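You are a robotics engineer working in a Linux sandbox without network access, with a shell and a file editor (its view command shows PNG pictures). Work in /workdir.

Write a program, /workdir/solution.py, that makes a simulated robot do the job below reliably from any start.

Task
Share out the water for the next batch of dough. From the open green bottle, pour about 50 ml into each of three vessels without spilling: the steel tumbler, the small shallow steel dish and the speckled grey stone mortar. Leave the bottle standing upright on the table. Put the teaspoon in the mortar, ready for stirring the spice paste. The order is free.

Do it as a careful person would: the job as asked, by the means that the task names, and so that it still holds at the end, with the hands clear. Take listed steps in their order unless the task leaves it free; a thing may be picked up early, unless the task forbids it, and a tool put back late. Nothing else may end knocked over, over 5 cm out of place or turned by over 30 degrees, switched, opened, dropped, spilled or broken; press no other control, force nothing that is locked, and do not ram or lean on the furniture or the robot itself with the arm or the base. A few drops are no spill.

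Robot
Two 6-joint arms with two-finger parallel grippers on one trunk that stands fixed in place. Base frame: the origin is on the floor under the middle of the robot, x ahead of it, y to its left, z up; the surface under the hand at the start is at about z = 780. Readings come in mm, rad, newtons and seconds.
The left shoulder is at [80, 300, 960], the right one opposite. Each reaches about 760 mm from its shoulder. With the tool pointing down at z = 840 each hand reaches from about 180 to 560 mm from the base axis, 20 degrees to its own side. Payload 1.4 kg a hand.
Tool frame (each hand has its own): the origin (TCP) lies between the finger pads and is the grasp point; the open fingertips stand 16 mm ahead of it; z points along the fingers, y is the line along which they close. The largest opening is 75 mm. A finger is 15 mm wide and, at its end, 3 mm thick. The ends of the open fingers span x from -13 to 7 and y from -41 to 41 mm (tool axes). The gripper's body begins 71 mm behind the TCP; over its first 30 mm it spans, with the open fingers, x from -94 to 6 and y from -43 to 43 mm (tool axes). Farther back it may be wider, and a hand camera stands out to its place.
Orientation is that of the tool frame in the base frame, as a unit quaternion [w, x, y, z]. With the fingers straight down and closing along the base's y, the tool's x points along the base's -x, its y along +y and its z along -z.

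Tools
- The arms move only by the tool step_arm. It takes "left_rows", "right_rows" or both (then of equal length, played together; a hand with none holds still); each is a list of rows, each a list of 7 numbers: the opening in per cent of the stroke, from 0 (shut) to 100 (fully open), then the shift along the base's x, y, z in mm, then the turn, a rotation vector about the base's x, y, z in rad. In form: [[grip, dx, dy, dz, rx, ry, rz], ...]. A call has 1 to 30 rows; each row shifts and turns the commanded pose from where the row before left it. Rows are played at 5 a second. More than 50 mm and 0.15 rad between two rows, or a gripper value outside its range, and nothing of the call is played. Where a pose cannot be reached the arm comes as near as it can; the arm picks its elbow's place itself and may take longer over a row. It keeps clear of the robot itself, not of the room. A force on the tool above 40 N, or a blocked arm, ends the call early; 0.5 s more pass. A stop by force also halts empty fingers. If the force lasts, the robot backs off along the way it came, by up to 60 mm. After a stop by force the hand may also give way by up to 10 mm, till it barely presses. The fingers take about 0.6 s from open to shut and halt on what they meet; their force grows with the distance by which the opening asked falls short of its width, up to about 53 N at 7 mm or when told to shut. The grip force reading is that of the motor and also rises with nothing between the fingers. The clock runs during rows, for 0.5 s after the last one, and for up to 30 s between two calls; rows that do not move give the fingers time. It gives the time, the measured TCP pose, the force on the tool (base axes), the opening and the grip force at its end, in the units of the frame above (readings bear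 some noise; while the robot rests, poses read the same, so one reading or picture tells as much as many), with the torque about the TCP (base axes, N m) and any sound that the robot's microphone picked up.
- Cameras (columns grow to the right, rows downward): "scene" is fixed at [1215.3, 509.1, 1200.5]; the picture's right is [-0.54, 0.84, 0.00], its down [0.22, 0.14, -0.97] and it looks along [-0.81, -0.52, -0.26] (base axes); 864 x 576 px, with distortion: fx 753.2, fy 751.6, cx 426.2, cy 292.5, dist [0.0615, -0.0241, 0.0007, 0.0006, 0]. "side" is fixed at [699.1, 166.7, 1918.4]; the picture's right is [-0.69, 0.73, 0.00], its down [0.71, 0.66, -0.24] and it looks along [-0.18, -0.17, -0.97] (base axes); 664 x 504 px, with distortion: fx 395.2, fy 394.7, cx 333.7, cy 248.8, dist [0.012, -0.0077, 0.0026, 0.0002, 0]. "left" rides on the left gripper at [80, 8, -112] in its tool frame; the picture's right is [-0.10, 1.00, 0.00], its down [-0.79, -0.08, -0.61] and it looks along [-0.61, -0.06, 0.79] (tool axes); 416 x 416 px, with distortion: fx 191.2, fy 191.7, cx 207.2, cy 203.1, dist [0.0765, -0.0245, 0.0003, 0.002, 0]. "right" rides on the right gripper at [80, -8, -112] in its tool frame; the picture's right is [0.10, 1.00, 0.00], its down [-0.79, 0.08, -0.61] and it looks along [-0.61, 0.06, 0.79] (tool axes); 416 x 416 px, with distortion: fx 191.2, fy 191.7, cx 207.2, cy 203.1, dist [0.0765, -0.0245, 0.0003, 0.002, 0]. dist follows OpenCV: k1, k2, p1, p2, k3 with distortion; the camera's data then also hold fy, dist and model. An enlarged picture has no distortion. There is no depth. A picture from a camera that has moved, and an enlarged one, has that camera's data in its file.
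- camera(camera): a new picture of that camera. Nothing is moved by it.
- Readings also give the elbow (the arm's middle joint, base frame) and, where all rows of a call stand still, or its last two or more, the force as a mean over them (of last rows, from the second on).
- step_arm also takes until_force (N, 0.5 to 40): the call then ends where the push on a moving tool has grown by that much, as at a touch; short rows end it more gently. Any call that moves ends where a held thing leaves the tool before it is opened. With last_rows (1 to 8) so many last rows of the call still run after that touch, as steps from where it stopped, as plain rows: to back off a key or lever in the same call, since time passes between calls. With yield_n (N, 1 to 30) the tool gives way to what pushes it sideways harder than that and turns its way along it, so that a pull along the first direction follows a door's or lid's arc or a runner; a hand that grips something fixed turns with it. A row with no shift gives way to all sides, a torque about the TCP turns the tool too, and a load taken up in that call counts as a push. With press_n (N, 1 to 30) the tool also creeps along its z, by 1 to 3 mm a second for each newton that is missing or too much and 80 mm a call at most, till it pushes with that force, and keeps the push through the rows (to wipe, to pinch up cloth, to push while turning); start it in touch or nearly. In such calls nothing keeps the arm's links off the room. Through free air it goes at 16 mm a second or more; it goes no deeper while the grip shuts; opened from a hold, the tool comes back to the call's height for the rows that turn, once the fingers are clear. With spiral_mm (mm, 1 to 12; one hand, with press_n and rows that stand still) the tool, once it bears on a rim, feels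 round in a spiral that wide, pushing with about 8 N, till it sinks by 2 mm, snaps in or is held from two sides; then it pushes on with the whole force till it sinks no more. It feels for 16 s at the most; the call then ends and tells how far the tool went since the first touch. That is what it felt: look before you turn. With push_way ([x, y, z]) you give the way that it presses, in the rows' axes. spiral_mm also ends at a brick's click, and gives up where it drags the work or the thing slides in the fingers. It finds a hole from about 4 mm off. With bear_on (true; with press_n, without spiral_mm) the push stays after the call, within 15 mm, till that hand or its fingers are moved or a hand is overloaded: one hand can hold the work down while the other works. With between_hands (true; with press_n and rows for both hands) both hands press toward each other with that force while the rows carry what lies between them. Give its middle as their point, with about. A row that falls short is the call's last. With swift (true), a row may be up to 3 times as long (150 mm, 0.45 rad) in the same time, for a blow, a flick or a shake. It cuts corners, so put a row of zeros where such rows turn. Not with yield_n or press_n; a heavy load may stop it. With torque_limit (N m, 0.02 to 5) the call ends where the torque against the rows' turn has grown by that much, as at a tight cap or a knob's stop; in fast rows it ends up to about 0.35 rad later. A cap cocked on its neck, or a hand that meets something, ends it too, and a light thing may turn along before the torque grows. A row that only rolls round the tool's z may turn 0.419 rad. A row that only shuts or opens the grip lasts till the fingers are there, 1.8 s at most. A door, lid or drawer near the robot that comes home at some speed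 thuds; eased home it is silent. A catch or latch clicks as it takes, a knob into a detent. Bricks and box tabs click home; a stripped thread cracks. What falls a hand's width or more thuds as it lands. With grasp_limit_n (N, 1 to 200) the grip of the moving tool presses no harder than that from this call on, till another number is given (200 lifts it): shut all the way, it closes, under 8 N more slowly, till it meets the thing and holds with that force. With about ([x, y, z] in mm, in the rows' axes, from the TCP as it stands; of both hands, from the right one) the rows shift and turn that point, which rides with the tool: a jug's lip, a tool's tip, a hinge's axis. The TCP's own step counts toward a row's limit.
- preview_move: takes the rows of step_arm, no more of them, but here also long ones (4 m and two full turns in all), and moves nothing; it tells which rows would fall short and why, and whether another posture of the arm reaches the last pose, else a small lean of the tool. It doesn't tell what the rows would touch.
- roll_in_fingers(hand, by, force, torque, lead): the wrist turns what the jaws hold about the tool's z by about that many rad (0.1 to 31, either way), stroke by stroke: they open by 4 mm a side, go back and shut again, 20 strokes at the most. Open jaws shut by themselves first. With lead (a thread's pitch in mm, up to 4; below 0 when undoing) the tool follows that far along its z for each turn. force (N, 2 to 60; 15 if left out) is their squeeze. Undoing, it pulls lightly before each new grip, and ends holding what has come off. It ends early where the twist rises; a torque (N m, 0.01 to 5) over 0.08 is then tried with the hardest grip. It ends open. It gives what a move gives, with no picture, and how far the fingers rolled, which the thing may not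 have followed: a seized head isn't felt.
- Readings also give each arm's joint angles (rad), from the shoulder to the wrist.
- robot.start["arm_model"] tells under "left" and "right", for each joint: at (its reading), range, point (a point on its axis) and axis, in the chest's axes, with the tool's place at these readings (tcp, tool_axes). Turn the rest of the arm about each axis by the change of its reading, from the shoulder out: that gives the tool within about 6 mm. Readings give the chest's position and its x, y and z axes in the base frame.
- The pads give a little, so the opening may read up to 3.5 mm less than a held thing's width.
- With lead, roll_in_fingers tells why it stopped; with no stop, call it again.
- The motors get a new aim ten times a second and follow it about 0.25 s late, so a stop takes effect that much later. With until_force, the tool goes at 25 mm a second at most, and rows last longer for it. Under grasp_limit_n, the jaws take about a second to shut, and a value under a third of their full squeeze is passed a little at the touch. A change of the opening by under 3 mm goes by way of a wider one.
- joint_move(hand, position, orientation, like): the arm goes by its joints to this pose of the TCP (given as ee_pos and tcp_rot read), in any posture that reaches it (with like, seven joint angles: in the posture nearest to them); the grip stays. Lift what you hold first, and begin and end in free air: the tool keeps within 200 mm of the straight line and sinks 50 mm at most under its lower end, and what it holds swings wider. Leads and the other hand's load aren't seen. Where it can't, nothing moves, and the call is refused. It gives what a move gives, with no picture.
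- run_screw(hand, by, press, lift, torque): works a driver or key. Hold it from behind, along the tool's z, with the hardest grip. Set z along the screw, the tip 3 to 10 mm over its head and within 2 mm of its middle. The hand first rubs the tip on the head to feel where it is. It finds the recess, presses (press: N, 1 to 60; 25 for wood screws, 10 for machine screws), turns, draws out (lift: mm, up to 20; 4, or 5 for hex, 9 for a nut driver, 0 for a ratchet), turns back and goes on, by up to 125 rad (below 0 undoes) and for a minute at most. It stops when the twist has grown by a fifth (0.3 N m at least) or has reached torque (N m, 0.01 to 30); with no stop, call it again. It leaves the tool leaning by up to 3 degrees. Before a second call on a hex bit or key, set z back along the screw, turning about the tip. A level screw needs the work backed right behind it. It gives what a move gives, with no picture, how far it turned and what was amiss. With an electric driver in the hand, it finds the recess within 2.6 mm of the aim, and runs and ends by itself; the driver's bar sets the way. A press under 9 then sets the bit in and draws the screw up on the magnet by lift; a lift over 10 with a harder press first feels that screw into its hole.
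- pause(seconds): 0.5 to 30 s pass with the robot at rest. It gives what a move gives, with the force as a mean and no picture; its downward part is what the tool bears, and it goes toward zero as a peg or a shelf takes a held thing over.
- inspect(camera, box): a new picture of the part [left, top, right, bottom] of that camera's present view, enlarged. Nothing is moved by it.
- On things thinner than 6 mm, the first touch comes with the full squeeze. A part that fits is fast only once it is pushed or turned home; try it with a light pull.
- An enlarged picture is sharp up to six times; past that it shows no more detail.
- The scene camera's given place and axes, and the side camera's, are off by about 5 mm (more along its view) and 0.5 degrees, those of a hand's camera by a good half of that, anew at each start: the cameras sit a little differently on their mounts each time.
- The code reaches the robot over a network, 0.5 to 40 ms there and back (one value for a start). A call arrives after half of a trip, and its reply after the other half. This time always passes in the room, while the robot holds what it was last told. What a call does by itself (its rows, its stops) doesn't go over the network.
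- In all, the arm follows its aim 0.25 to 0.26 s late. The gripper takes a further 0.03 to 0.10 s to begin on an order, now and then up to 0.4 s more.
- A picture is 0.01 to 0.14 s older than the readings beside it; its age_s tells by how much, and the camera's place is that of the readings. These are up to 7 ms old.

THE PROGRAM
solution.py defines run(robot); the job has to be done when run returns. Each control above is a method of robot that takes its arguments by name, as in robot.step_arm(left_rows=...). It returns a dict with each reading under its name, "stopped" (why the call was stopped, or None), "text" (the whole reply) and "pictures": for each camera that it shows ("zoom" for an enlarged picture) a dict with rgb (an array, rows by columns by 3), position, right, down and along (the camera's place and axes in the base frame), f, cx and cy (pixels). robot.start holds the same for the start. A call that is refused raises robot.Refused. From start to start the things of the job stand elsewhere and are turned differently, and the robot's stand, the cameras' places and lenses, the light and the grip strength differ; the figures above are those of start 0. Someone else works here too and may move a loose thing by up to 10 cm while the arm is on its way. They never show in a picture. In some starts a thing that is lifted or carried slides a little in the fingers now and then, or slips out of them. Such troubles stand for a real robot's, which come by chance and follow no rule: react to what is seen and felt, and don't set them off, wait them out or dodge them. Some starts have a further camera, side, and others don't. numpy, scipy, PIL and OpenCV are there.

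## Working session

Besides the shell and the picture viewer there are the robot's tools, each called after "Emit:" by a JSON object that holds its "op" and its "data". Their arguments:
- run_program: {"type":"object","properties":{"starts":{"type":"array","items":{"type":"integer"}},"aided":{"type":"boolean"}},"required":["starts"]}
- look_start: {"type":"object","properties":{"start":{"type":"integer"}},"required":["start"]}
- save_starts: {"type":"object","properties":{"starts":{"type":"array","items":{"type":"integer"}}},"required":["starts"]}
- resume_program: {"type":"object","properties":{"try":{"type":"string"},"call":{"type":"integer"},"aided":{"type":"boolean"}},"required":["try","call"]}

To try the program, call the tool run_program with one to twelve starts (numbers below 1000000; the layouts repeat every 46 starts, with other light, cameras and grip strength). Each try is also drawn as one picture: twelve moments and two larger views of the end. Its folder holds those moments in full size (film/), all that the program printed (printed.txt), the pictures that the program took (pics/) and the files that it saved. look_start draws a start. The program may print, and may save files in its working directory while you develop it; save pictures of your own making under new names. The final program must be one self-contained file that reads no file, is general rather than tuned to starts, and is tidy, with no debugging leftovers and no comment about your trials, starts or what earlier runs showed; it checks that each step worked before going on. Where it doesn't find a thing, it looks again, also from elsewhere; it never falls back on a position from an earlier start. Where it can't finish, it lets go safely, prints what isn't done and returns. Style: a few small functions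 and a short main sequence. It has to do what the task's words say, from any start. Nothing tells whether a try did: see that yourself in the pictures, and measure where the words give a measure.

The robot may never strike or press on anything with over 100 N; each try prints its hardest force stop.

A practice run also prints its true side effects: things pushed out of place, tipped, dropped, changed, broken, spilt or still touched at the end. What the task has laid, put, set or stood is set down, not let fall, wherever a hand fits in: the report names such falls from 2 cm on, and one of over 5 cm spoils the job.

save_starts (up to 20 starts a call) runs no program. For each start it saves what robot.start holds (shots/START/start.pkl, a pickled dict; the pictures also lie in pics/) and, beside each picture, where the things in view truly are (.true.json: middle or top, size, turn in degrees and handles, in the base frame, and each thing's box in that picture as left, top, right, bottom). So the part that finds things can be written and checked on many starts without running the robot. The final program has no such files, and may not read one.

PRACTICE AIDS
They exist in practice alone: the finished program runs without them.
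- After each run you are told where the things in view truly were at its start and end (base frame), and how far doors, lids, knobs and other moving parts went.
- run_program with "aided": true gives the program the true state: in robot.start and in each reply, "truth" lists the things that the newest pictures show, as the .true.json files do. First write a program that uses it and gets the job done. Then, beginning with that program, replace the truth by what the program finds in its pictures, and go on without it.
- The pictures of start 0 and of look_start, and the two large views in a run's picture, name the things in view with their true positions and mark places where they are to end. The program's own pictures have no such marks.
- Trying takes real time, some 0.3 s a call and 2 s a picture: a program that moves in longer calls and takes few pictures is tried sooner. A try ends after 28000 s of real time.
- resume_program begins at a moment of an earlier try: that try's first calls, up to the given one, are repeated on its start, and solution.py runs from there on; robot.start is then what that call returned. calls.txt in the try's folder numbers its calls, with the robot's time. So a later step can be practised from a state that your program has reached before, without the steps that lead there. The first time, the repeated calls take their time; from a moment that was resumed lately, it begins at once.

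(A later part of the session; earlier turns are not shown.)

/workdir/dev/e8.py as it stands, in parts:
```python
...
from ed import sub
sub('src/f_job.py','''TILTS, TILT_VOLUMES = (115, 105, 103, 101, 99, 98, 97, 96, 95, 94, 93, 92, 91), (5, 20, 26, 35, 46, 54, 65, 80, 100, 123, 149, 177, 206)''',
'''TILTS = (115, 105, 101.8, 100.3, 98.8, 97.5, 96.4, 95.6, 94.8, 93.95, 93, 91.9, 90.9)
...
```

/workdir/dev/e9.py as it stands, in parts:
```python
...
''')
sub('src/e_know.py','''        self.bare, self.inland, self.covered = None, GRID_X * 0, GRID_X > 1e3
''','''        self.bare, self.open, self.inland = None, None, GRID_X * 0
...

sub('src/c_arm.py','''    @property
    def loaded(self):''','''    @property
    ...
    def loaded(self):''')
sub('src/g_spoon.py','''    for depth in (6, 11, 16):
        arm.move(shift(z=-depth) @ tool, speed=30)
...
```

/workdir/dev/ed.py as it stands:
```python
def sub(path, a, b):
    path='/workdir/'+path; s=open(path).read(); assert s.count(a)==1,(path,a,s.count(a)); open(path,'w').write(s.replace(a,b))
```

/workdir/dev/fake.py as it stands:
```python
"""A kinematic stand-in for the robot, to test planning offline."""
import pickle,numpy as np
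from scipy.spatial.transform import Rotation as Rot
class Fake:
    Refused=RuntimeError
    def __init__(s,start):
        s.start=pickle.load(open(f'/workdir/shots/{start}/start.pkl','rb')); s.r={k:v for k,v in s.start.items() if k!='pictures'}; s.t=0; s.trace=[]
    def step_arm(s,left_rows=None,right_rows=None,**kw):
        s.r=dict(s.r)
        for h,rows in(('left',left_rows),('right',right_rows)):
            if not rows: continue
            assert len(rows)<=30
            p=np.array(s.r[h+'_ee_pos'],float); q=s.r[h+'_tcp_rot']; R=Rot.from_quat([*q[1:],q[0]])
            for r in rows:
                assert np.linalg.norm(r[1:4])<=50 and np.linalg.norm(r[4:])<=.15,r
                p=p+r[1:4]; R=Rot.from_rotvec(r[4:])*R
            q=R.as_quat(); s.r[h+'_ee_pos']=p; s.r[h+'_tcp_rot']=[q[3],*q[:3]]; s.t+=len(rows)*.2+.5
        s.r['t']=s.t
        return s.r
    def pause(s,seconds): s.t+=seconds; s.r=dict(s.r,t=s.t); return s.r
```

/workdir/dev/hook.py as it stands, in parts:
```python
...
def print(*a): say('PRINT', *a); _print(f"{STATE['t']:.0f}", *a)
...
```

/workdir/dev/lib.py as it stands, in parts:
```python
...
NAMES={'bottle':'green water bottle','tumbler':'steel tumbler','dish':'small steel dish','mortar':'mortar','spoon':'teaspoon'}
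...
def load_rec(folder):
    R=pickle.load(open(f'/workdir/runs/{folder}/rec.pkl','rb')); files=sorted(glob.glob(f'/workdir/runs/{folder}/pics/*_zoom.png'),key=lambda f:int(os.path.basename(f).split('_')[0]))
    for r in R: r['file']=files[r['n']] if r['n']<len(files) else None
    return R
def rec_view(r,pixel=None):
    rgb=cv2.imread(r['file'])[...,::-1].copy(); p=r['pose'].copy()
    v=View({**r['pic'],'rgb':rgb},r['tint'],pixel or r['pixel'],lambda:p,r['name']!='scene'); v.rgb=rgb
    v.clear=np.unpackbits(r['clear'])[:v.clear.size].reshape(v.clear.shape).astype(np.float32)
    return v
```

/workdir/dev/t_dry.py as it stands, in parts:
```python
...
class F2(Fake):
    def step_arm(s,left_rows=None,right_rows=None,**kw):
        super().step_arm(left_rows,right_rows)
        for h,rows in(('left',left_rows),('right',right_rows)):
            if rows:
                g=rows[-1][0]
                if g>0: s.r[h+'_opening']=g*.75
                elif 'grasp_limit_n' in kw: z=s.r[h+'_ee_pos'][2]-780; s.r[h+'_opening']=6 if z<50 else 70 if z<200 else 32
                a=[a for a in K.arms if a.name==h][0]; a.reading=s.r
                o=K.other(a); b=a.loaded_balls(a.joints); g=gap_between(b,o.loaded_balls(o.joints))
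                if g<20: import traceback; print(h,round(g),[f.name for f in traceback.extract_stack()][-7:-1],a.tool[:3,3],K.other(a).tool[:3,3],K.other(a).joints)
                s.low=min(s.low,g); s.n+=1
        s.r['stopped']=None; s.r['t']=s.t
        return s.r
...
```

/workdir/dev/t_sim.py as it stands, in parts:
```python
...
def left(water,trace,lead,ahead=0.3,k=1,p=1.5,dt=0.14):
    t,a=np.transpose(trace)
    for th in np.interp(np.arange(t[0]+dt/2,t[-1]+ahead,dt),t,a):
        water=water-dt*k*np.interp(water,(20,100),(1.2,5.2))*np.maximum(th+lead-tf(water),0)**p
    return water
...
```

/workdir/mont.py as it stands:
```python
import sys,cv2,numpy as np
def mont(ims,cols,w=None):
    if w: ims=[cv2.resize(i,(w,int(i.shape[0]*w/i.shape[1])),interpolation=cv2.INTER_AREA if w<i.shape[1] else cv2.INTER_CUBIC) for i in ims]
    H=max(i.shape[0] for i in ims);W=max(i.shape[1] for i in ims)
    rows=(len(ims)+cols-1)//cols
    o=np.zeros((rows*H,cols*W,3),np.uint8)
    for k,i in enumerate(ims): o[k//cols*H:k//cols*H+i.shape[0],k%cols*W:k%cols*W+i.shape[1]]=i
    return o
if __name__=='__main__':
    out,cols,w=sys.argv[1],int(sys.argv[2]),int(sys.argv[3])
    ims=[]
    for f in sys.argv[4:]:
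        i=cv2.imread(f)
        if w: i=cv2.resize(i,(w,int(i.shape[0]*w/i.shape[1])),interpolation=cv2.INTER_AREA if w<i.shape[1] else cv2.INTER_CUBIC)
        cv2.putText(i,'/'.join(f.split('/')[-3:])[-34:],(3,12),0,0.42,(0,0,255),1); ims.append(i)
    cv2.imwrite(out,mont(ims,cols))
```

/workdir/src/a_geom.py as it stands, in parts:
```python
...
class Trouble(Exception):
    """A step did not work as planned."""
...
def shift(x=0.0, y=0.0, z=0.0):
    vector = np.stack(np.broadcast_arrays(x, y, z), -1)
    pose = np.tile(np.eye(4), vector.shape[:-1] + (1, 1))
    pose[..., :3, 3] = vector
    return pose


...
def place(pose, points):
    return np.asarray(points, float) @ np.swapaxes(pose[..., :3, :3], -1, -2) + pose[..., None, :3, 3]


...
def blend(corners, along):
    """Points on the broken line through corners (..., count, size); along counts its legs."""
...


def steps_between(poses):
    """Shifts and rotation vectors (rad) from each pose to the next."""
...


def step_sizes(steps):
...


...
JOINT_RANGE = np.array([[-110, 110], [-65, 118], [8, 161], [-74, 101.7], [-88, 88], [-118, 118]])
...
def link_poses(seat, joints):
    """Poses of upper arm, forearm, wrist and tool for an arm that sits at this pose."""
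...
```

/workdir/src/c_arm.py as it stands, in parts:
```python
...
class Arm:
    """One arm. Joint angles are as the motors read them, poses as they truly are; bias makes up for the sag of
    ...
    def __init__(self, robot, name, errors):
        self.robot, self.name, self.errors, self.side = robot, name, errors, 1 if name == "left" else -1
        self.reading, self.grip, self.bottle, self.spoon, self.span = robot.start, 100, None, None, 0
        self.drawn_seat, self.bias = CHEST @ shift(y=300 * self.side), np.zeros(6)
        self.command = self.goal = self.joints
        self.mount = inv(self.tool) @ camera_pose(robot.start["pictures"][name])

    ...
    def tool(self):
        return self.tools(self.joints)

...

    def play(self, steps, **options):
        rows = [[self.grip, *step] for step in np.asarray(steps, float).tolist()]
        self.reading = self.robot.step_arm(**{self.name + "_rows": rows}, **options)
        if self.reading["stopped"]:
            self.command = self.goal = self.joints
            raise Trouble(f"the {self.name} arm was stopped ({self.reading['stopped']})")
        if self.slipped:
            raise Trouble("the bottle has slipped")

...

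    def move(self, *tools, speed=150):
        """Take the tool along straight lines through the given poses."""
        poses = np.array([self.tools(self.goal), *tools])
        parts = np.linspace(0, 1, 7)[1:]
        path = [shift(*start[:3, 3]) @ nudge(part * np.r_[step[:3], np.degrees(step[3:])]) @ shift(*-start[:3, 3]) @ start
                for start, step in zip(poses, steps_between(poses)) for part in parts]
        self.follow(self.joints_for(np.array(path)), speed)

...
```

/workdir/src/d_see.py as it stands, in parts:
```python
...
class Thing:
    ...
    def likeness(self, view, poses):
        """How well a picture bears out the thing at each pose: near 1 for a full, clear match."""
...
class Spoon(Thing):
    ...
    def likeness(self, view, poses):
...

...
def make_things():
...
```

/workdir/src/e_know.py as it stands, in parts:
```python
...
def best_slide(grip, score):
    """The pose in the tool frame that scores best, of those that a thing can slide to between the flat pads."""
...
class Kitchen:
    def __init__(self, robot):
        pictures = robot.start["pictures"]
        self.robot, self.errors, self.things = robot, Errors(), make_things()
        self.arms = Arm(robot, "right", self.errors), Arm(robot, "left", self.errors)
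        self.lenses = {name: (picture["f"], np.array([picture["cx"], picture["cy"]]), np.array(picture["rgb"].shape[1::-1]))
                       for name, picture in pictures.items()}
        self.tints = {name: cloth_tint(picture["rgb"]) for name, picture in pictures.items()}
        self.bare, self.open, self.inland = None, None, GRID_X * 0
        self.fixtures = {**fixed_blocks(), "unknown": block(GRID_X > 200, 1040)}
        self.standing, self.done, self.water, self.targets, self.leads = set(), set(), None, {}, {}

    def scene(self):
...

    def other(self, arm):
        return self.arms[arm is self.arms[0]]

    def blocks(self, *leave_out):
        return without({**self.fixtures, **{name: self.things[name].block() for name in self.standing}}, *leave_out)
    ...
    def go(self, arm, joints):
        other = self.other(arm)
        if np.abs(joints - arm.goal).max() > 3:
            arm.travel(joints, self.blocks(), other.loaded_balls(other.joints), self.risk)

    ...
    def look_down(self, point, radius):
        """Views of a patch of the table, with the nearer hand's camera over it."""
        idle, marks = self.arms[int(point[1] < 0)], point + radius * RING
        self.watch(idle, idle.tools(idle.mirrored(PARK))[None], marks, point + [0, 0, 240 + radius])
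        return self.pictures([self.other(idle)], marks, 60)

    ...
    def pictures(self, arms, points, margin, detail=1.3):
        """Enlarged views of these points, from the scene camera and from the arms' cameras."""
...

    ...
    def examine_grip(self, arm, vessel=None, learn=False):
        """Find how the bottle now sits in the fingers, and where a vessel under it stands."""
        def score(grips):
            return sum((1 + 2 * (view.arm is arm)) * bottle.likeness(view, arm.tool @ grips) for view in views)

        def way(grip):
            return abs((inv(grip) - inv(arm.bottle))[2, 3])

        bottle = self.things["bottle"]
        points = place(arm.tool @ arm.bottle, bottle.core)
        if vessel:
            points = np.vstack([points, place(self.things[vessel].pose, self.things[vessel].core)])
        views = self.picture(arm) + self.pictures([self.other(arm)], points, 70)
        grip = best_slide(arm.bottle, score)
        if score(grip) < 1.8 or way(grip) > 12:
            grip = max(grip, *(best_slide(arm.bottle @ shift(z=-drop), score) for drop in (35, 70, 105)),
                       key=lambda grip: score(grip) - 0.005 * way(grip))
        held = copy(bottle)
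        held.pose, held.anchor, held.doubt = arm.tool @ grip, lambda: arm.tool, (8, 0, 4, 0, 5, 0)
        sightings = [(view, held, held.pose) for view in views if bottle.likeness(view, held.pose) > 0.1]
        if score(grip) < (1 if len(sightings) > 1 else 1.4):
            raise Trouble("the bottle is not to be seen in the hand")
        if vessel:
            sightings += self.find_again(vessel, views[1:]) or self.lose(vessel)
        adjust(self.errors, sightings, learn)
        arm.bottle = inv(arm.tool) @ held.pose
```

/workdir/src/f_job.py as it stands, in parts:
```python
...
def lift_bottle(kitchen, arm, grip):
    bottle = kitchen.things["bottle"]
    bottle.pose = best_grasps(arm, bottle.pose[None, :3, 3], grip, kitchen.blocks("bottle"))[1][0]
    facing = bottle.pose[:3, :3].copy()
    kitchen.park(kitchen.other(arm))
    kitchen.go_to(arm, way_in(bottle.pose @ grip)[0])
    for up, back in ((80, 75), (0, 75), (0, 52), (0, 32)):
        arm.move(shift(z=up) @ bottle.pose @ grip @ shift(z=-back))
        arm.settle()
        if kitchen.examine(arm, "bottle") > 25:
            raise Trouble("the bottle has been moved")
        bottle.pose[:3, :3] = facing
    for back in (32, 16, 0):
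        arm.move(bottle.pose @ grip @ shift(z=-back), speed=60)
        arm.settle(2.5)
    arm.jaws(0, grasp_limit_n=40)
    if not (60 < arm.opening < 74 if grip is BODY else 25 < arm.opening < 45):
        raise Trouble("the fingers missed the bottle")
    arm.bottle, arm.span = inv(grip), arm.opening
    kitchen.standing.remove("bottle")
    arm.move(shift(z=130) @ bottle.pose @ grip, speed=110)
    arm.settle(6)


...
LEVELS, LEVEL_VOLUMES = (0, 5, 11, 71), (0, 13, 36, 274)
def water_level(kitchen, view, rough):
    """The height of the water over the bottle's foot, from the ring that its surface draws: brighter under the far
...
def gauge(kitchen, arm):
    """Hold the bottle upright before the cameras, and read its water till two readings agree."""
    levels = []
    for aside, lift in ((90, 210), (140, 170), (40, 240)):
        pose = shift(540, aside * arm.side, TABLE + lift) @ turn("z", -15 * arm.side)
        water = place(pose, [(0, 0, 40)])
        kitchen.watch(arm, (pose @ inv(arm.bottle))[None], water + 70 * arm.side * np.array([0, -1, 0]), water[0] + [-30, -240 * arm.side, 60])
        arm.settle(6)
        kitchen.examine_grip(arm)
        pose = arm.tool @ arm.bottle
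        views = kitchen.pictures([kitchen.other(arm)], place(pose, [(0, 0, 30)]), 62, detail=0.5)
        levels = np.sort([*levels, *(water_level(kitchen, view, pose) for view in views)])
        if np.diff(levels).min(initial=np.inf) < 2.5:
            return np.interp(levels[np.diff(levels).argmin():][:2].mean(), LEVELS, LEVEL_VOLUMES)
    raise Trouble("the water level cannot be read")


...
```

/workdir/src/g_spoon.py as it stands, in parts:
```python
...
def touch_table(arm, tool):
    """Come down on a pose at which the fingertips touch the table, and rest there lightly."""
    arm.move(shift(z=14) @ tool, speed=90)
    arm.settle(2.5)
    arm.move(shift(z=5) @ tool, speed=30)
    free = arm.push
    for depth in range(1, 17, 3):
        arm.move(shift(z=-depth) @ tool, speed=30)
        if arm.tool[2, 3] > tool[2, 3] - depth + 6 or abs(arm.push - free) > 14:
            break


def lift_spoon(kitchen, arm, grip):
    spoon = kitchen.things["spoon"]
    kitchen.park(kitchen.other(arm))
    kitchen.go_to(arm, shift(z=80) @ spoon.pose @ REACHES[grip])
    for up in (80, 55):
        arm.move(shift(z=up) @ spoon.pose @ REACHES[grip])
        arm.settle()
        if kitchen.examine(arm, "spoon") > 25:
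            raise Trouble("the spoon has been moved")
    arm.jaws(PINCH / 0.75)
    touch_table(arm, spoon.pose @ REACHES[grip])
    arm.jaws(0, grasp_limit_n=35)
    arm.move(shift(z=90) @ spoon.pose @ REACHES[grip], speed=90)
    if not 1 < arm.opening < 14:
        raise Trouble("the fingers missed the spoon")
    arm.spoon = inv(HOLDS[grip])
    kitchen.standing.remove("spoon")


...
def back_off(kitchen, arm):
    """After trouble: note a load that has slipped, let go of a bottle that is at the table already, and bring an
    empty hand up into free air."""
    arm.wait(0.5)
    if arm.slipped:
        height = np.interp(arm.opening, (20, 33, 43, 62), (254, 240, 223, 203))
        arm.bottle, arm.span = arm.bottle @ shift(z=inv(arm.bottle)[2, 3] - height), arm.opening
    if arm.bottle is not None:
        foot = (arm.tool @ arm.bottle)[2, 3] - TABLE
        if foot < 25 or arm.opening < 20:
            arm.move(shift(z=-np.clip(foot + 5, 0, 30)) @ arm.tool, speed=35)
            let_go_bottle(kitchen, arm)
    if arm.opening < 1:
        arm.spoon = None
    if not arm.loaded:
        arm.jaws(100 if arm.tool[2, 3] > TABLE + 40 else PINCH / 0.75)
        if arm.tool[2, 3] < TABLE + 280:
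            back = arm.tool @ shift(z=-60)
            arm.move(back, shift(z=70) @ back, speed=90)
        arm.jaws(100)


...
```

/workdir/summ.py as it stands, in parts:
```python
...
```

```bash
cd /workdir; cat dev/t_held.py; cat > dev/t_axial.py <<'E'
from lib import *
B=make_things()['bottle']
def groups(run):
    R=load_rec(run); G=[]
    for i,r in enumerate(R):
        if 'examine_grip' in r['by']:
            if r['name']!='scene' and r['tools'][r['name']][1] is not None: G.append([r])
            elif G: G[-1].append(r)
    return G
if __name__=='__main__':
  for run in sys.argv[1].split(','):
    for g in groups(run)[:int(sys.argv[2])]:
        name=g[0]['name']; tool,grip,_=g[0]['tools'][name]; V=[rec_view(r) for r in g]
        def parts(grips): return np.array([B.likeness(v,tool@grips) for v in V])
        def score(grips): return sum((1+2*(k==0))*B.likeness(v,tool@grips) for k,v in enumerate(V))
        t=g[-1]['truth'][NAMES['bottle']]['centre']
        print(run,round(g[0]['t']),g[0]['by'][-2],end=' ')
        for drop in (0,35,70,105):
            b=best_slide(grip@shift(z=-drop),score); p=tool@b
            print(f"| {(place(inv(p),[t])[0,2]-127):+4.0f} {score(b):.2f} {parts(b)}",end=' ')
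        print()
E
python3 dev/t_axial.py 017_start30,017_start8 14
```

```text
from replay import *
for folder in sys.argv[1:]:
    P=Replay(folder); P.survey(); K=P.K
    T=pickle.load(open(f'/workdir/runs/{folder}/truefit.pkl','rb')); C=pickle.load(open(f'/workdir/runs/{folder}/calib.pkl','rb')); a={a.name:a for a in K.arms}[C[0]['name']]
    BODY=shift(3,0,112)@turn('y',96); a.bottle=inv(BODY); K.standing.discard('bottle'); byn={r['n']:k for k,r in enumerate(P.R)}; E=[]
    for i,(n,TP) in enumerate(zip(T['n'],T['P'])):
        k=byn[n]
        if P.R[k]['name']!='scene' or P.R[k-1]['name']!=a.name: continue
        own=P.view(k-1,float(os.environ.get('PX',1))); sc=P.view(k)
        K.picture=lambda *x:[own]; K.pictures=lambda *x:[sc]
        t0=time.time()
        b=K.things['bottle']; bad=0
        try: K.examine_grip(a,None,int(os.environ.get('LEARN',1)))
        except Trouble as t: print(i,t); bad=1
        b.pose=a.tool@a.bottle; d=a.bottle@BODY
        if bad or abs(bearing(d[0,2],d[0,0])-T['st'][i][2])>2.5 or abs(d[0,3]-T['st'][i][0])>14:
            print('  BAD',i,d[[0,2],3],round(bearing(d[0,2],d[0,0]),1),T['st'][i],[round(float(b.likeness(v,b.pose)),2) for v in(own,sc)]); cv2.imwrite(f'/tmp/bad_{folder[9:]}_{i}.png',np.hstack([cv2.resize(draw(v,v.rgb,[b]),(400,400)) for v in(own,sc)]))
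        if bad: continue
        B=a.tool@a.bottle; d=a.bottle@BODY; mouth=place(B,[(0,0,254)])[0]-place(TP,[(0,0,254)])[0]
        E.append([*mouth,tilt(B)-tilt(TP) if tilt(TP)>30 else np.nan])
        if 0: print(i,'slide',d[[0,2],3],round(bearing(d[0,2],d[0,0]),1),'true',T['st'][i],'mouth err',mouth,f'tilt {tilt(TP):.0f} err {E[-1][3]:.2f}',f'{time.time()-t0:.1f}s')
    E=np.array(E); print(folder,'mean',np.nanmean(E,0),'sd',np.nanstd(E,0),'max',np.nanmax(np.abs(E-np.nanmean(E,0)),0))
    for part in('chest','scene',a.name+' joints',a.name+' camera'): print('   ',part,K.errors[part])
    print('  TRUE',T['base'],T['off'])
017_start30 101 gauge |  -51 2.69 [0.67 0.17 0.5 ] |   -3 3.31 [0.65 0.61 0.76] |   -3 3.31 [0.64 0.61 0.78] |  +15 2.79 [0.57 0.41 0.66] 
017_start30 108 gauge |  -50 2.51 [0.63 0.23 0.37] |   -1 3.07 [0.61 0.67 0.57] |   -1 3.08 [0.6  0.67 0.6 ] |   -1 2.99 [0.6  0.66 0.52] 
017_start30 122 stand_bottle |  -46 2.34 [0.63 0.45] |   -1 2.66 [0.66 0.69] |   -1 2.66 [0.66 0.69] |   -1 2.65 [0.65 0.69] 
017_start30 129 stand_bottle |   -2 2.70 [0.65 0.74] |   -2 2.70 [0.65 0.75] |   -2 2.70 [0.65 0.75] |  +32 2.14 [0.54 0.53] 
017_start8 106 gauge |   -0 3.00 [0.65 0.71 0.35] |   -0 3.00 [0.65 0.71 0.35] |  +12 2.59 [0.67 0.37 0.22] |  +28 2.41 [0.6  0.37 0.25] 
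017_start8 119 tip |   -2 2.63 [0.69 0.53 0.03] |   -2 2.63 [0.69 0.53 0.03] |  +24 2.36 [0.64 0.33 0.09] |  +25 2.35 [0.64 0.33 0.1 ] 
017_start8 122 tip |   -1 3.16 [0.64 0.77 0.47] |   -1 3.17 [0.65 0.77 0.44] |  +14 2.74 [0.64 0.47 0.34] |  +39 2.41 [0.6  0.35 0.25] 
017_start8 126 tip |   -3 3.08 [0.65 0.76 0.37] |   -2 3.06 [0.63 0.78 0.4 ] |  +10 2.87 [0.67 0.5  0.35] |  +41 2.31 [0.6  0.36 0.16] 
017_start8 136 tip |   -3 3.22 [0.67 0.76 0.46] |   -3 3.21 [0.66 0.77 0.45] |  +10 2.88 [0.67 0.49 0.36] |  +77 1.98 [0.52 0.32 0.11] 
017_start8 147 gauge |   -2 3.49 [0.65 0.68 0.87] |   +1 3.50 [0.63 0.81 0.82] |   +1 3.49 [0.62 0.81 0.82] |  +95 2.07 [0.46 0.31 0.37] 
017_start8 160 tip |   -2 2.86 [0.67 0.68 0.18] |   -2 2.86 [0.68 0.66 0.15] |   -1 2.86 [0.68 0.66 0.15] |  +90 1.83 [0.48 0.29 0.11] 
017_start8 164 tip |   -1 3.16 [0.65 0.76 0.43] |   -1 3.16 [0.66 0.76 0.43] |  +13 2.85 [0.67 0.49 0.33] |  +44 2.29 [0.6  0.36 0.12] 
017_start8 170 tip |   -3 3.15 [0.65 0.77 0.44] |   -3 3.15 [0.65 0.76 0.45] |  +28 2.52 [0.61 0.41 0.27] |  +98 1.87 [0.48 0.26 0.16] 
017_start8 180 gauge |   -3 3.60 [0.68 0.66 0.91] |   -2 3.60 [0.67 0.7  0.89] |   -3 3.60 [0.67 0.67 0.9 ] |  +92 2.11 [0.47 0.33 0.37] 
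017_start8 192 tip |   -2 2.97 [0.7  0.66 0.22] |   +1 2.95 [0.71 0.59 0.23] |   -0 2.92 [0.71 0.59 0.21] |  +92 1.81 [0.48 0.28 0.09] 
017_start8 195 tip |   -1 3.10 [0.66 0.74 0.36] |   -1 3.10 [0.67 0.7  0.38] |  +11 2.67 [0.64 0.48 0.29] |  +85 1.91 [0.47 0.34 0.14] 
017_start8 201 tip |   -2 3.10 [0.64 0.77 0.4 ] |   -3 3.10 [0.64 0.76 0.4 ] |   -2 3.10 [0.64 0.77 0.4 ] |  +42 2.29 [0.59 0.36 0.17] 
017_start8 211 gauge |   -2 3.53 [0.65 0.66 0.92] |   -2 3.53 [0.65 0.67 0.91] |   +0 3.51 [0.61 0.85 0.83] |  +99 2.01 [0.44 0.35 0.33] 
```

```bash
cd /workdir; cat > dev/t_axial2.py <<'E'
from t_axial import *
runs=[os.path.basename(f) for p in sys.argv[1].split(',') for f in sorted(glob.glob('/workdir/runs/'+p))]
n=0; t0=time.time()
for run in runs:
    for g in groups(run)[int(sys.argv[2])::int(sys.argv[3])]:
        if NAMES['bottle'] not in g[-1]['truth']: continue
        name=g[0]['name']; tool,grip,_=g[0]['tools'][name]; V=[rec_view(r) for r in g]
        def score(grips): return sum((1+2*(k==0))*B.likeness(v,tool@grips) for k,v in enumerate(V))
        t=g[-1]['truth'][NAMES['bottle']]['centre']; res=[]
        for drop in (0,45,90):
            b=best_slide(grip@shift(z=-drop),score); way=abs((inv(b)-inv(grip))[2,3])
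            res.append((place(inv(tool@b),[t])[0,2]-127,score(b),way,score(b)-0.003*way))
        res=np.array(res); best=res[res[:,3].argmax()]; other=res[np.abs(res[:,0]-best[0])>20]; n+=1
        if abs(best[0])>14 or (len(other) and best[3]-other[:,3].max()<0.15): print(run,round(g[0]['t']),g[0]['by'][-2],len(g),*res[:,:3],flush=True)
print(n,time.time()-t0)
E
(timeout 560 python3 dev/t_axial2.py '017*' 0 2 > /tmp/a.txt & timeout 560 python3 dev/t_axial2.py '014*,015*' 0 2; wait; cat /tmp/a.txt)
```

```text
014_start4 220 tip 3 [-2.86  2.04  0.01] [24.8   1.97 27.75] [42.16  1.88 45.09]
223 309.09383821487427
017_start14 120 tip 3 [6.82 2.67 4.58] [15.15  2.69  2.82] [82.15  2.18 68.94]
017_start14 158 tip 3 [14.01  3.01  2.02] [50.3   2.64 38.53] [98.44  2.25 86.1 ]
017_start26 152 tip 3 [-0.09  2.36 18.47] [16.97  2.33  1.25] [59.02  1.96 38.25]
017_start26 351 tip 3 [-14.04   2.76   0.27] [-4.95  2.77  8.28] [-4.84  2.71  8.04]
017_start27 260 tip 3 [14.01  2.4   0.14] [14.01  2.41  0.14] [52.79  2.06 38.92]
017_start27 271 tip 3 [17.16  2.52  1.5 ] [24.22  2.52  8.54] [13.96  2.46  1.69]
220 307.8620557785034
```

```bash
cd /workdir; sed -i 's/kitchen\.other(arm)/arm.other/g; s/self\.other(arm)/arm.other/g; s/self\.other(idle)/idle.other/g' src/*.py; sed -i 's/K\.other(a)/a.other/g' dev/t_dry.py; python3 - <<'E'
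import sys; sys.path.insert(0,'dev')
from ed import sub
sub('src/e_know.py','''    def other(self, arm):
        return self.arms[arm is self.arms[0]]

''','')
sub('src/e_know.py','''Arm(robot, "left", self.errors)
''','''Arm(robot, "left", self.errors)
        self.arms[0].other, self.arms[1].other = self.arms[::-1]
''')
sub('src/e_know.py','''        self.standing, self.done, self.water, self.targets, self.leads = set(), set(), None, {}, {}
''','''        self.standing, self.done, self.targets, self.leads = set(), set(), {}, {}
        self.water, self.likely_water = None, (140, 270)
''')
sub('src/e_know.py','''        def way(grip):
            return abs((inv(grip) - inv(arm.bottle))[2, 3])

''','')
sub('src/e_know.py','''        grip = best_slide(arm.bottle, score)
        if score(grip) < 1.8 or way(grip) > 12:
            grip = max(grip, *(best_slide(arm.bottle @ shift(z=-drop), score) for drop in (35, 70, 105)),
                       key=lambda grip: score(grip) - 0.005 * way(grip))
''','''        grip = max((best_slide(arm.bottle @ shift(z=-drop), score) for drop in (0, 45, 90)),
                   key=lambda grip: score(grip) - 0.004 * abs((inv(grip) - inv(arm.bottle))[2, 3]))
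''')
sub('src/e_know.py','self.pictures([arm.other], points, 70)','self.pictures([arm.other], points, 70 if vessel else 90)')
sub('src/c_arm.py','''        self.reading, self.grip, self.bottle, self.spoon, self.span = robot.start, 100, None, None, 0
''','''        self.reading, self.grip, self.bottle, self.spoon, self.span, self.other = robot.start, 100, None, None, 0, None
''')
s=open('src/c_arm.py').read()
a=s.index('    def play(self'); b=s.index('    def move(self')
s=s[:a]+'''    def note(self, reply):
        """Take in a reply. A stop resets the commands of both arms to where these are."""
        self.reading = self.other.reading = reply
        if reply["stopped"]:
            for arm in (self, self.other):
                arm.command = arm.goal = arm.joints
            raise Trouble(f"the {self.name} arm was stopped ({reply['stopped']})")
        if self.slipped:
            raise Trouble("the bottle has slipped")

    def play(self, steps, **options):
        rows = [[self.grip, *step] for step in np.asarray(steps, float).tolist()]
        self.note(self.robot.step_arm(**{self.name + "_rows": rows}, **options))

    def restate(self, command):
        """Give a nearby command outright; an arm that sags under a load does not show which one a stop has left."""
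        pose = link_poses(self.drawn_seat, np.clip(command, *JOINT_RANGE.T))[3]
        reply = self.robot.joint_move(hand=self.name, position=pose[:3, 3].tolist(), like=self.reading[self.name + "_joint angles"],
                                      orientation=np.roll(Rotation.from_matrix(pose[:3, :3]).as_quat(), 1).tolist())
        self.command, self.goal = np.clip(command, *JOINT_RANGE.T), command - self.bias
        self.note(reply)

    def wait(self, seconds):
        self.reading = self.other.reading = self.robot.pause(seconds=seconds)

    def jaws(self, grip, **options):
        self.grip = grip
        self.play(np.zeros((3, 6)), **options)

    def follow(self, path, speed=150):
        """Go through joint positions at an even speed (mm a second). An arm that sags under the bottle may be taken
        for blocked in free air, so it then goes on, a few times at most."""
        def steps_along(commands):
            return steps_between(link_poses(self.drawn_seat, commands)[3])

        corners = np.vstack([self.command, np.clip(path + self.bias, *JOINT_RANGE.T)])
        along = np.linspace(0, len(path), 300)
        way = np.cumsum([0, *step_sizes(steps_along(blend(corners, along))) + 1e-6])
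        ahead, stalls = blend(corners, np.interp(np.linspace(0, way[-1], int(5 * way[-1] / speed) + 2), way, along)), 0
        while len(ahead) > 1:
            part = ahead[:31]
            self.command, self.goal = part[-1], part[-1] - self.bias
            try:
                self.play(steps_along(part))
                ahead = ahead[30:]
            except Trouble as trouble:
                stalls += 1
                if self.bottle is None or "blocked" not in str(trouble) or stalls > 3:
                    raise
                ahead = ahead[1 + norm(part[1:] - self.joints - self.bias, axis=1).argmin():]
                self.restate(ahead[0])
        self.goal = path[-1]

'''+s[b:]
open('src/c_arm.py','w').write(s)
sub('src/f_job.py','''read its water till two readings agree."""
    levels = []
''','''read its water till two likely readings agree."""
    volumes, (least, most) = [], kitchen.likely_water
''')
sub('src/f_job.py','''        levels = np.sort([*levels, *(water_level(kitchen, view, pose) for view in views)])
        if np.diff(levels).min(initial=np.inf) < 2.5:
            return np.interp(levels[np.diff(levels).argmin():][:2].mean(), LEVELS, LEVEL_VOLUMES)
''','''        read = np.interp([water_level(kitchen, view, pose) for view in views], LEVELS, LEVEL_VOLUMES)
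        volumes = np.sort([*volumes, *read[(read > least) & (read < most)]])
        if np.diff(volumes).min(initial=np.inf) < 9.5:
            volume = volumes[np.diff(volumes).argmin():][:2].mean()
            kitchen.likely_water = max(volume - 75, 10), volume + 12
            return volume
''')
sub('src/g_spoon.py','''    free = arm.push
    for depth in range(1, 17, 3):
        arm.move(shift(z=-depth) @ tool, speed=30)
        if arm.tool[2, 3] > tool[2, 3] - depth + 6 or abs(arm.push - free) > 14:''','''    push, lag = arm.push, max(arm.tool[2, 3] - tool[2, 3] - 7, 0)
    for depth in range(1, 23, 3):
        arm.move(shift(z=-depth) @ tool, speed=30)
        if arm.tool[2, 3] > tool[2, 3] - depth + lag + 6 or abs(arm.push - push) > 14:''')
sub('src/g_spoon.py','the fingers missed the spoon','the spoon is not in the fingers')
sub('src/g_spoon.py','''    if arm.bottle is not None:
        foot =''','''    if arm.bottle is not None:
        arm.restate(arm.joints + arm.bias)
        foot =''')
E
grep -n "other(" src/*.py; sh build.sh dev/hook.py; python3 dev/t_dry.py 26 2>&1 | tail
```

```text
1595 solution.py
26 sim 259s calls 166 cpu 54 gap 59 {'bottle': (322, -96), 'spoon': (252, 60)} lift:r 158 137 130 108 88 82 50 36 stand:r[ 560 -279] lift_spoon:r
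```

```bash
cd /workdir; ls; wc -l src/*; cat build.sh; cat dev/hook.py
```

```text
__pycache__
build.sh
dev
mont.py
pics
prof.py
runs
shots
solution.py
src
src_old1
src_old2
src_old3
src_old4
start0
summ.py
v
  151 src/a_geom.py
   44 src/b_room.py
  195 src/c_arm.py
  320 src/d_see.py
  264 src/e_know.py
  287 src/f_job.py
  263 src/g_spoon.py
 1524 total
cd /workdir; cat src/[a-z]_*.py "$@" > solution.py; python3 -m py_compile solution.py && wc -l solution.py


# ---------------------------------------------------------------- DEV HOOKS
import pickle, time, traceback
np.set_printoptions(precision=1, suppress=True, linewidth=200)
NAMES = {'bottle': 'green water bottle', 'tumbler': 'steel tumbler', 'dish': 'small steel dish', 'mortar': 'mortar', 'spoon': 'teaspoon'}
LOG, REC, TRUTH, STATE = [], [], {}, {'t': 0}
def say(*a):
    LOG.append(f"{STATE['t']:.0f} " + ' '.join(str(x) for x in a)); open('log.txt', 'w').write('\n'.join(LOG) + '\n')
class Spy:
    def __init__(s, r): s.r, s.start, s.Refused = r, r.start, r.Refused
    def __getattr__(s, n):
        def call(**k):
            o = getattr(s.r, n)(**k); STATE['t'] = o.get('t', STATE['t']); STATE['calls'] = STATE.get('calls', 0) + 1
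            for t in o.get('truth') or []: TRUTH[t['name']] = t
            if n == 'inspect': STATE['fresh'] = [t['name'] for t in o.get('truth') or []]
            if n == 'inspect': STATE['pic'] = {k: v for k, v in o['pictures']['zoom'].items() if k != 'rgb'}; STATE['n'] = STATE.get('n', -1) + 1
            return o
        return call
def true_of(n):
    t = TRUTH.get(NAMES[n])
    return t and f"true {t['centre']} yaw {t.get('yaw')} tilt {t.get('tilt')} z {t.get('foot_top_z')}"
def believed(k, n):
    p = k.things[n].pose; c = place(p, [(-47, 0, 7) if n == 'spoon' else (0, 0, k.things[n].height / 2)])[0]
    return f"{n} {c} tilt {tilt(p):.1f} " + (f"yaw {bearing(p[1, 0], p[0, 0]):.0f} " if n == 'spoon' else '') + f"votes {k.things[n].votes:.2f} {true_of(n)}"
def wrap(owner, name, after):
    f = owner[name] if isinstance(owner, dict) else getattr(owner, name)
    def g(*a, **k):
        r = f(*a, **k); after(r, *a, **k); return r
    owner.__setitem__(name, g) if isinstance(owner, dict) else setattr(owner, name, g)
def rec_picture(r, k, arm, middle=None, *a, **kw):
    if r:
        v = r[0]; REC.append(dict(n=STATE['n'], t=STATE['t'], by=[f.name for f in traceback.extract_stack() if f.name not in ('g', '<listcomp>', 'pictures', 'rec_picture', '<lambda>')][-3:], name=arm.name if arm else 'scene', pic=STATE['pic'], pose=v.pose, pixel=v.pixel,
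            tint=k.tints[arm.name if arm else 'scene'], clear=np.packbits(v.clear > 0), things={n: t.pose for n, t in k.things.items()}, truth=dict(TRUTH), tools={a.name: (a.tool, a.bottle, a.spoon) for a in k.arms},
            joints={a.name: a.joints for a in k.arms}, errors=(k.errors.values, k.errors.spread), mounts={a.name: a.mount for a in k.arms}))
def err(arm):
    s = steps_between(np.array([arm.tools(arm.goal), arm.tool]))[0]; R = arm.tool[:3, :3]
    return f"err(tool) {s[:3] @ R} {np.degrees(s[3:]) @ R} bias {arm.bias}"
def held(k, arm):
    p = arm.tool @ arm.bottle; d = arm.bottle @ BODY
    return f"bottle {place(p, [(0, 0, 127)])[0]} tilt {tilt(p):.2f} slide {d[[0, 2], 3]} {bearing(d[0, 2], d[0, 0]):.1f} {true_of('bottle')}"
G = globals()
wrap(Kitchen, 'picture', rec_picture)
wrap(Kitchen, 'survey', lambda r, k, *a: [say('survey', believed(k, n)) for n in k.standing] + [say('  ', p, k.errors[p]) for p in Errors.DOUBTS] + [cv2.imwrite('map.png', np.maximum(np.max([(d == 0) * min(2 * (top - TABLE) + 60, 255) for n, (d, top) in k.blocks('table').items()], 0), k.bare * 40 + k.open * 30).astype(np.uint8)[::-1, ::-1])])
wrap(Kitchen, 'seek_spoon', lambda r, k: say('seek', believed(k, 'spoon') if 'spoon' in k.standing else None))
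wrap(Kitchen, 'look_down', lambda r, k, p, radius: say('  look_down', p, radius, 'votes before', getattr(k.things['spoon'], 'votes', None)) or STATE['brief'].append('p' if radius > 100 else 'c'))
wrap(Arm, 'move', lambda r, arm, *t, speed=0: speed in (30, 40) and say(f'    z {arm.tool[2, 3]:.1f} lag {arm.tool[2, 3] - t[0][2, 3]:.1f} push {arm.push}'))
wrap(Kitchen, 'examine', lambda r, k, arm, n: say(f'examine {r:.1f}', believed(k, n), 'off', k.errors[arm.name + ' joints']))
wrap(Kitchen, 'examine_grip', lambda r, k, arm, n=None, **kw: say('grip', held(k, arm), '|', believed(k, n) if n else ''))
wrap(Arm, 'settle', lambda r, arm, *a: say('  settle', arm.name[0], arm.tool[:3, 3], err(arm)))
wrap(Arm, 'jaws', lambda r, arm, g, **k: say('  jaws', arm.name[0], g, arm.opening, arm.tool[:3, 3], err(arm), 'call', STATE['calls']))
wrap(G, 'let_run', lambda r, arm, tools, water, goal, lead: STATE.update(water=water))
wrap(G, 'tip', lambda r, k, arm, n, lip, spin, goal, lead: say(f'TIP {n} {arm.name} goal {goal:.1f} lead {lead:.2f} spin {spin} head {bearing(lip[1, 0], lip[0, 0]):.0f} h {lip[2, 3] - k.things[n].height:.0f}', r and f"from {STATE['water']:.1f} model {water_left(STATE['water'], *r, lead, 0.35):.1f} course {np.round(np.array(r[0]) - r[0][0], 1).tolist()} {np.round(r[1], 2).tolist()}", 'call', STATE['calls']) or STATE['brief'].append(n[0] + ('x' if r is None else '')))
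wrap(G, 'water_level', lambda r, k, v, p: say('  level', v.arm and v.arm.name, r))
wrap(G, 'gauge', lambda r, k, arm: say(f'GAUGE {r:.1f} eq tilt {tilt_for(r):.2f}', 'call', STATE['calls']) or STATE['brief'].append(round(r)))
wrap(G, 'lift_bottle', lambda r, k, arm, g: STATE['brief'].append('L' + arm.name[0] + 'N' * (g is NECK)))
wrap(G, 'lift_spoon', lambda r, k, arm, g: say('lift_spoon', arm.name, g) or STATE['brief'].append('S' + arm.name[0]))
wrap(G, 'spoon_in_mortar', lambda r, k: say('in mortar', r, true_of('spoon'), true_of('mortar')) or STATE['brief'].append(f'in={r}'))
wrap(Arm, 'move', lambda r, arm, *t, speed=0: speed == 18 and say(f'    tilt {tilt(arm.tool @ arm.bottle):.2f} aim {tilt(t[0] @ arm.bottle):.2f}'))
wrap(Arm, 'wait', lambda r, arm, s: arm.bottle is not None and say(f'    waited {tilt(arm.tool @ arm.bottle):.2f}'))
_slide = best_slide
def best_slide(grip, score):
    g = _slide(grip, score); d = g @ inv(grip); say('  slid by', d[[0, 2], 3], round(bearing(d[0, 2], d[0, 0]), 1), 'score', np.round(score(np.array([grip, g])) * 100)); return g
_print = print
def print(*a): say('PRINT', *a); _print(f"{STATE['t']:.0f}", *a)
_run = run
def run(robot):
    t0 = time.time(); STATE['brief'] = []
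    try: _run(Spy(robot))
    except Exception: print(traceback.format_exc()[-1500:])
    finally: pickle.dump(REC, open('rec.pkl', 'wb')); print('real', round(time.time() - t0), *STATE['brief'])
```

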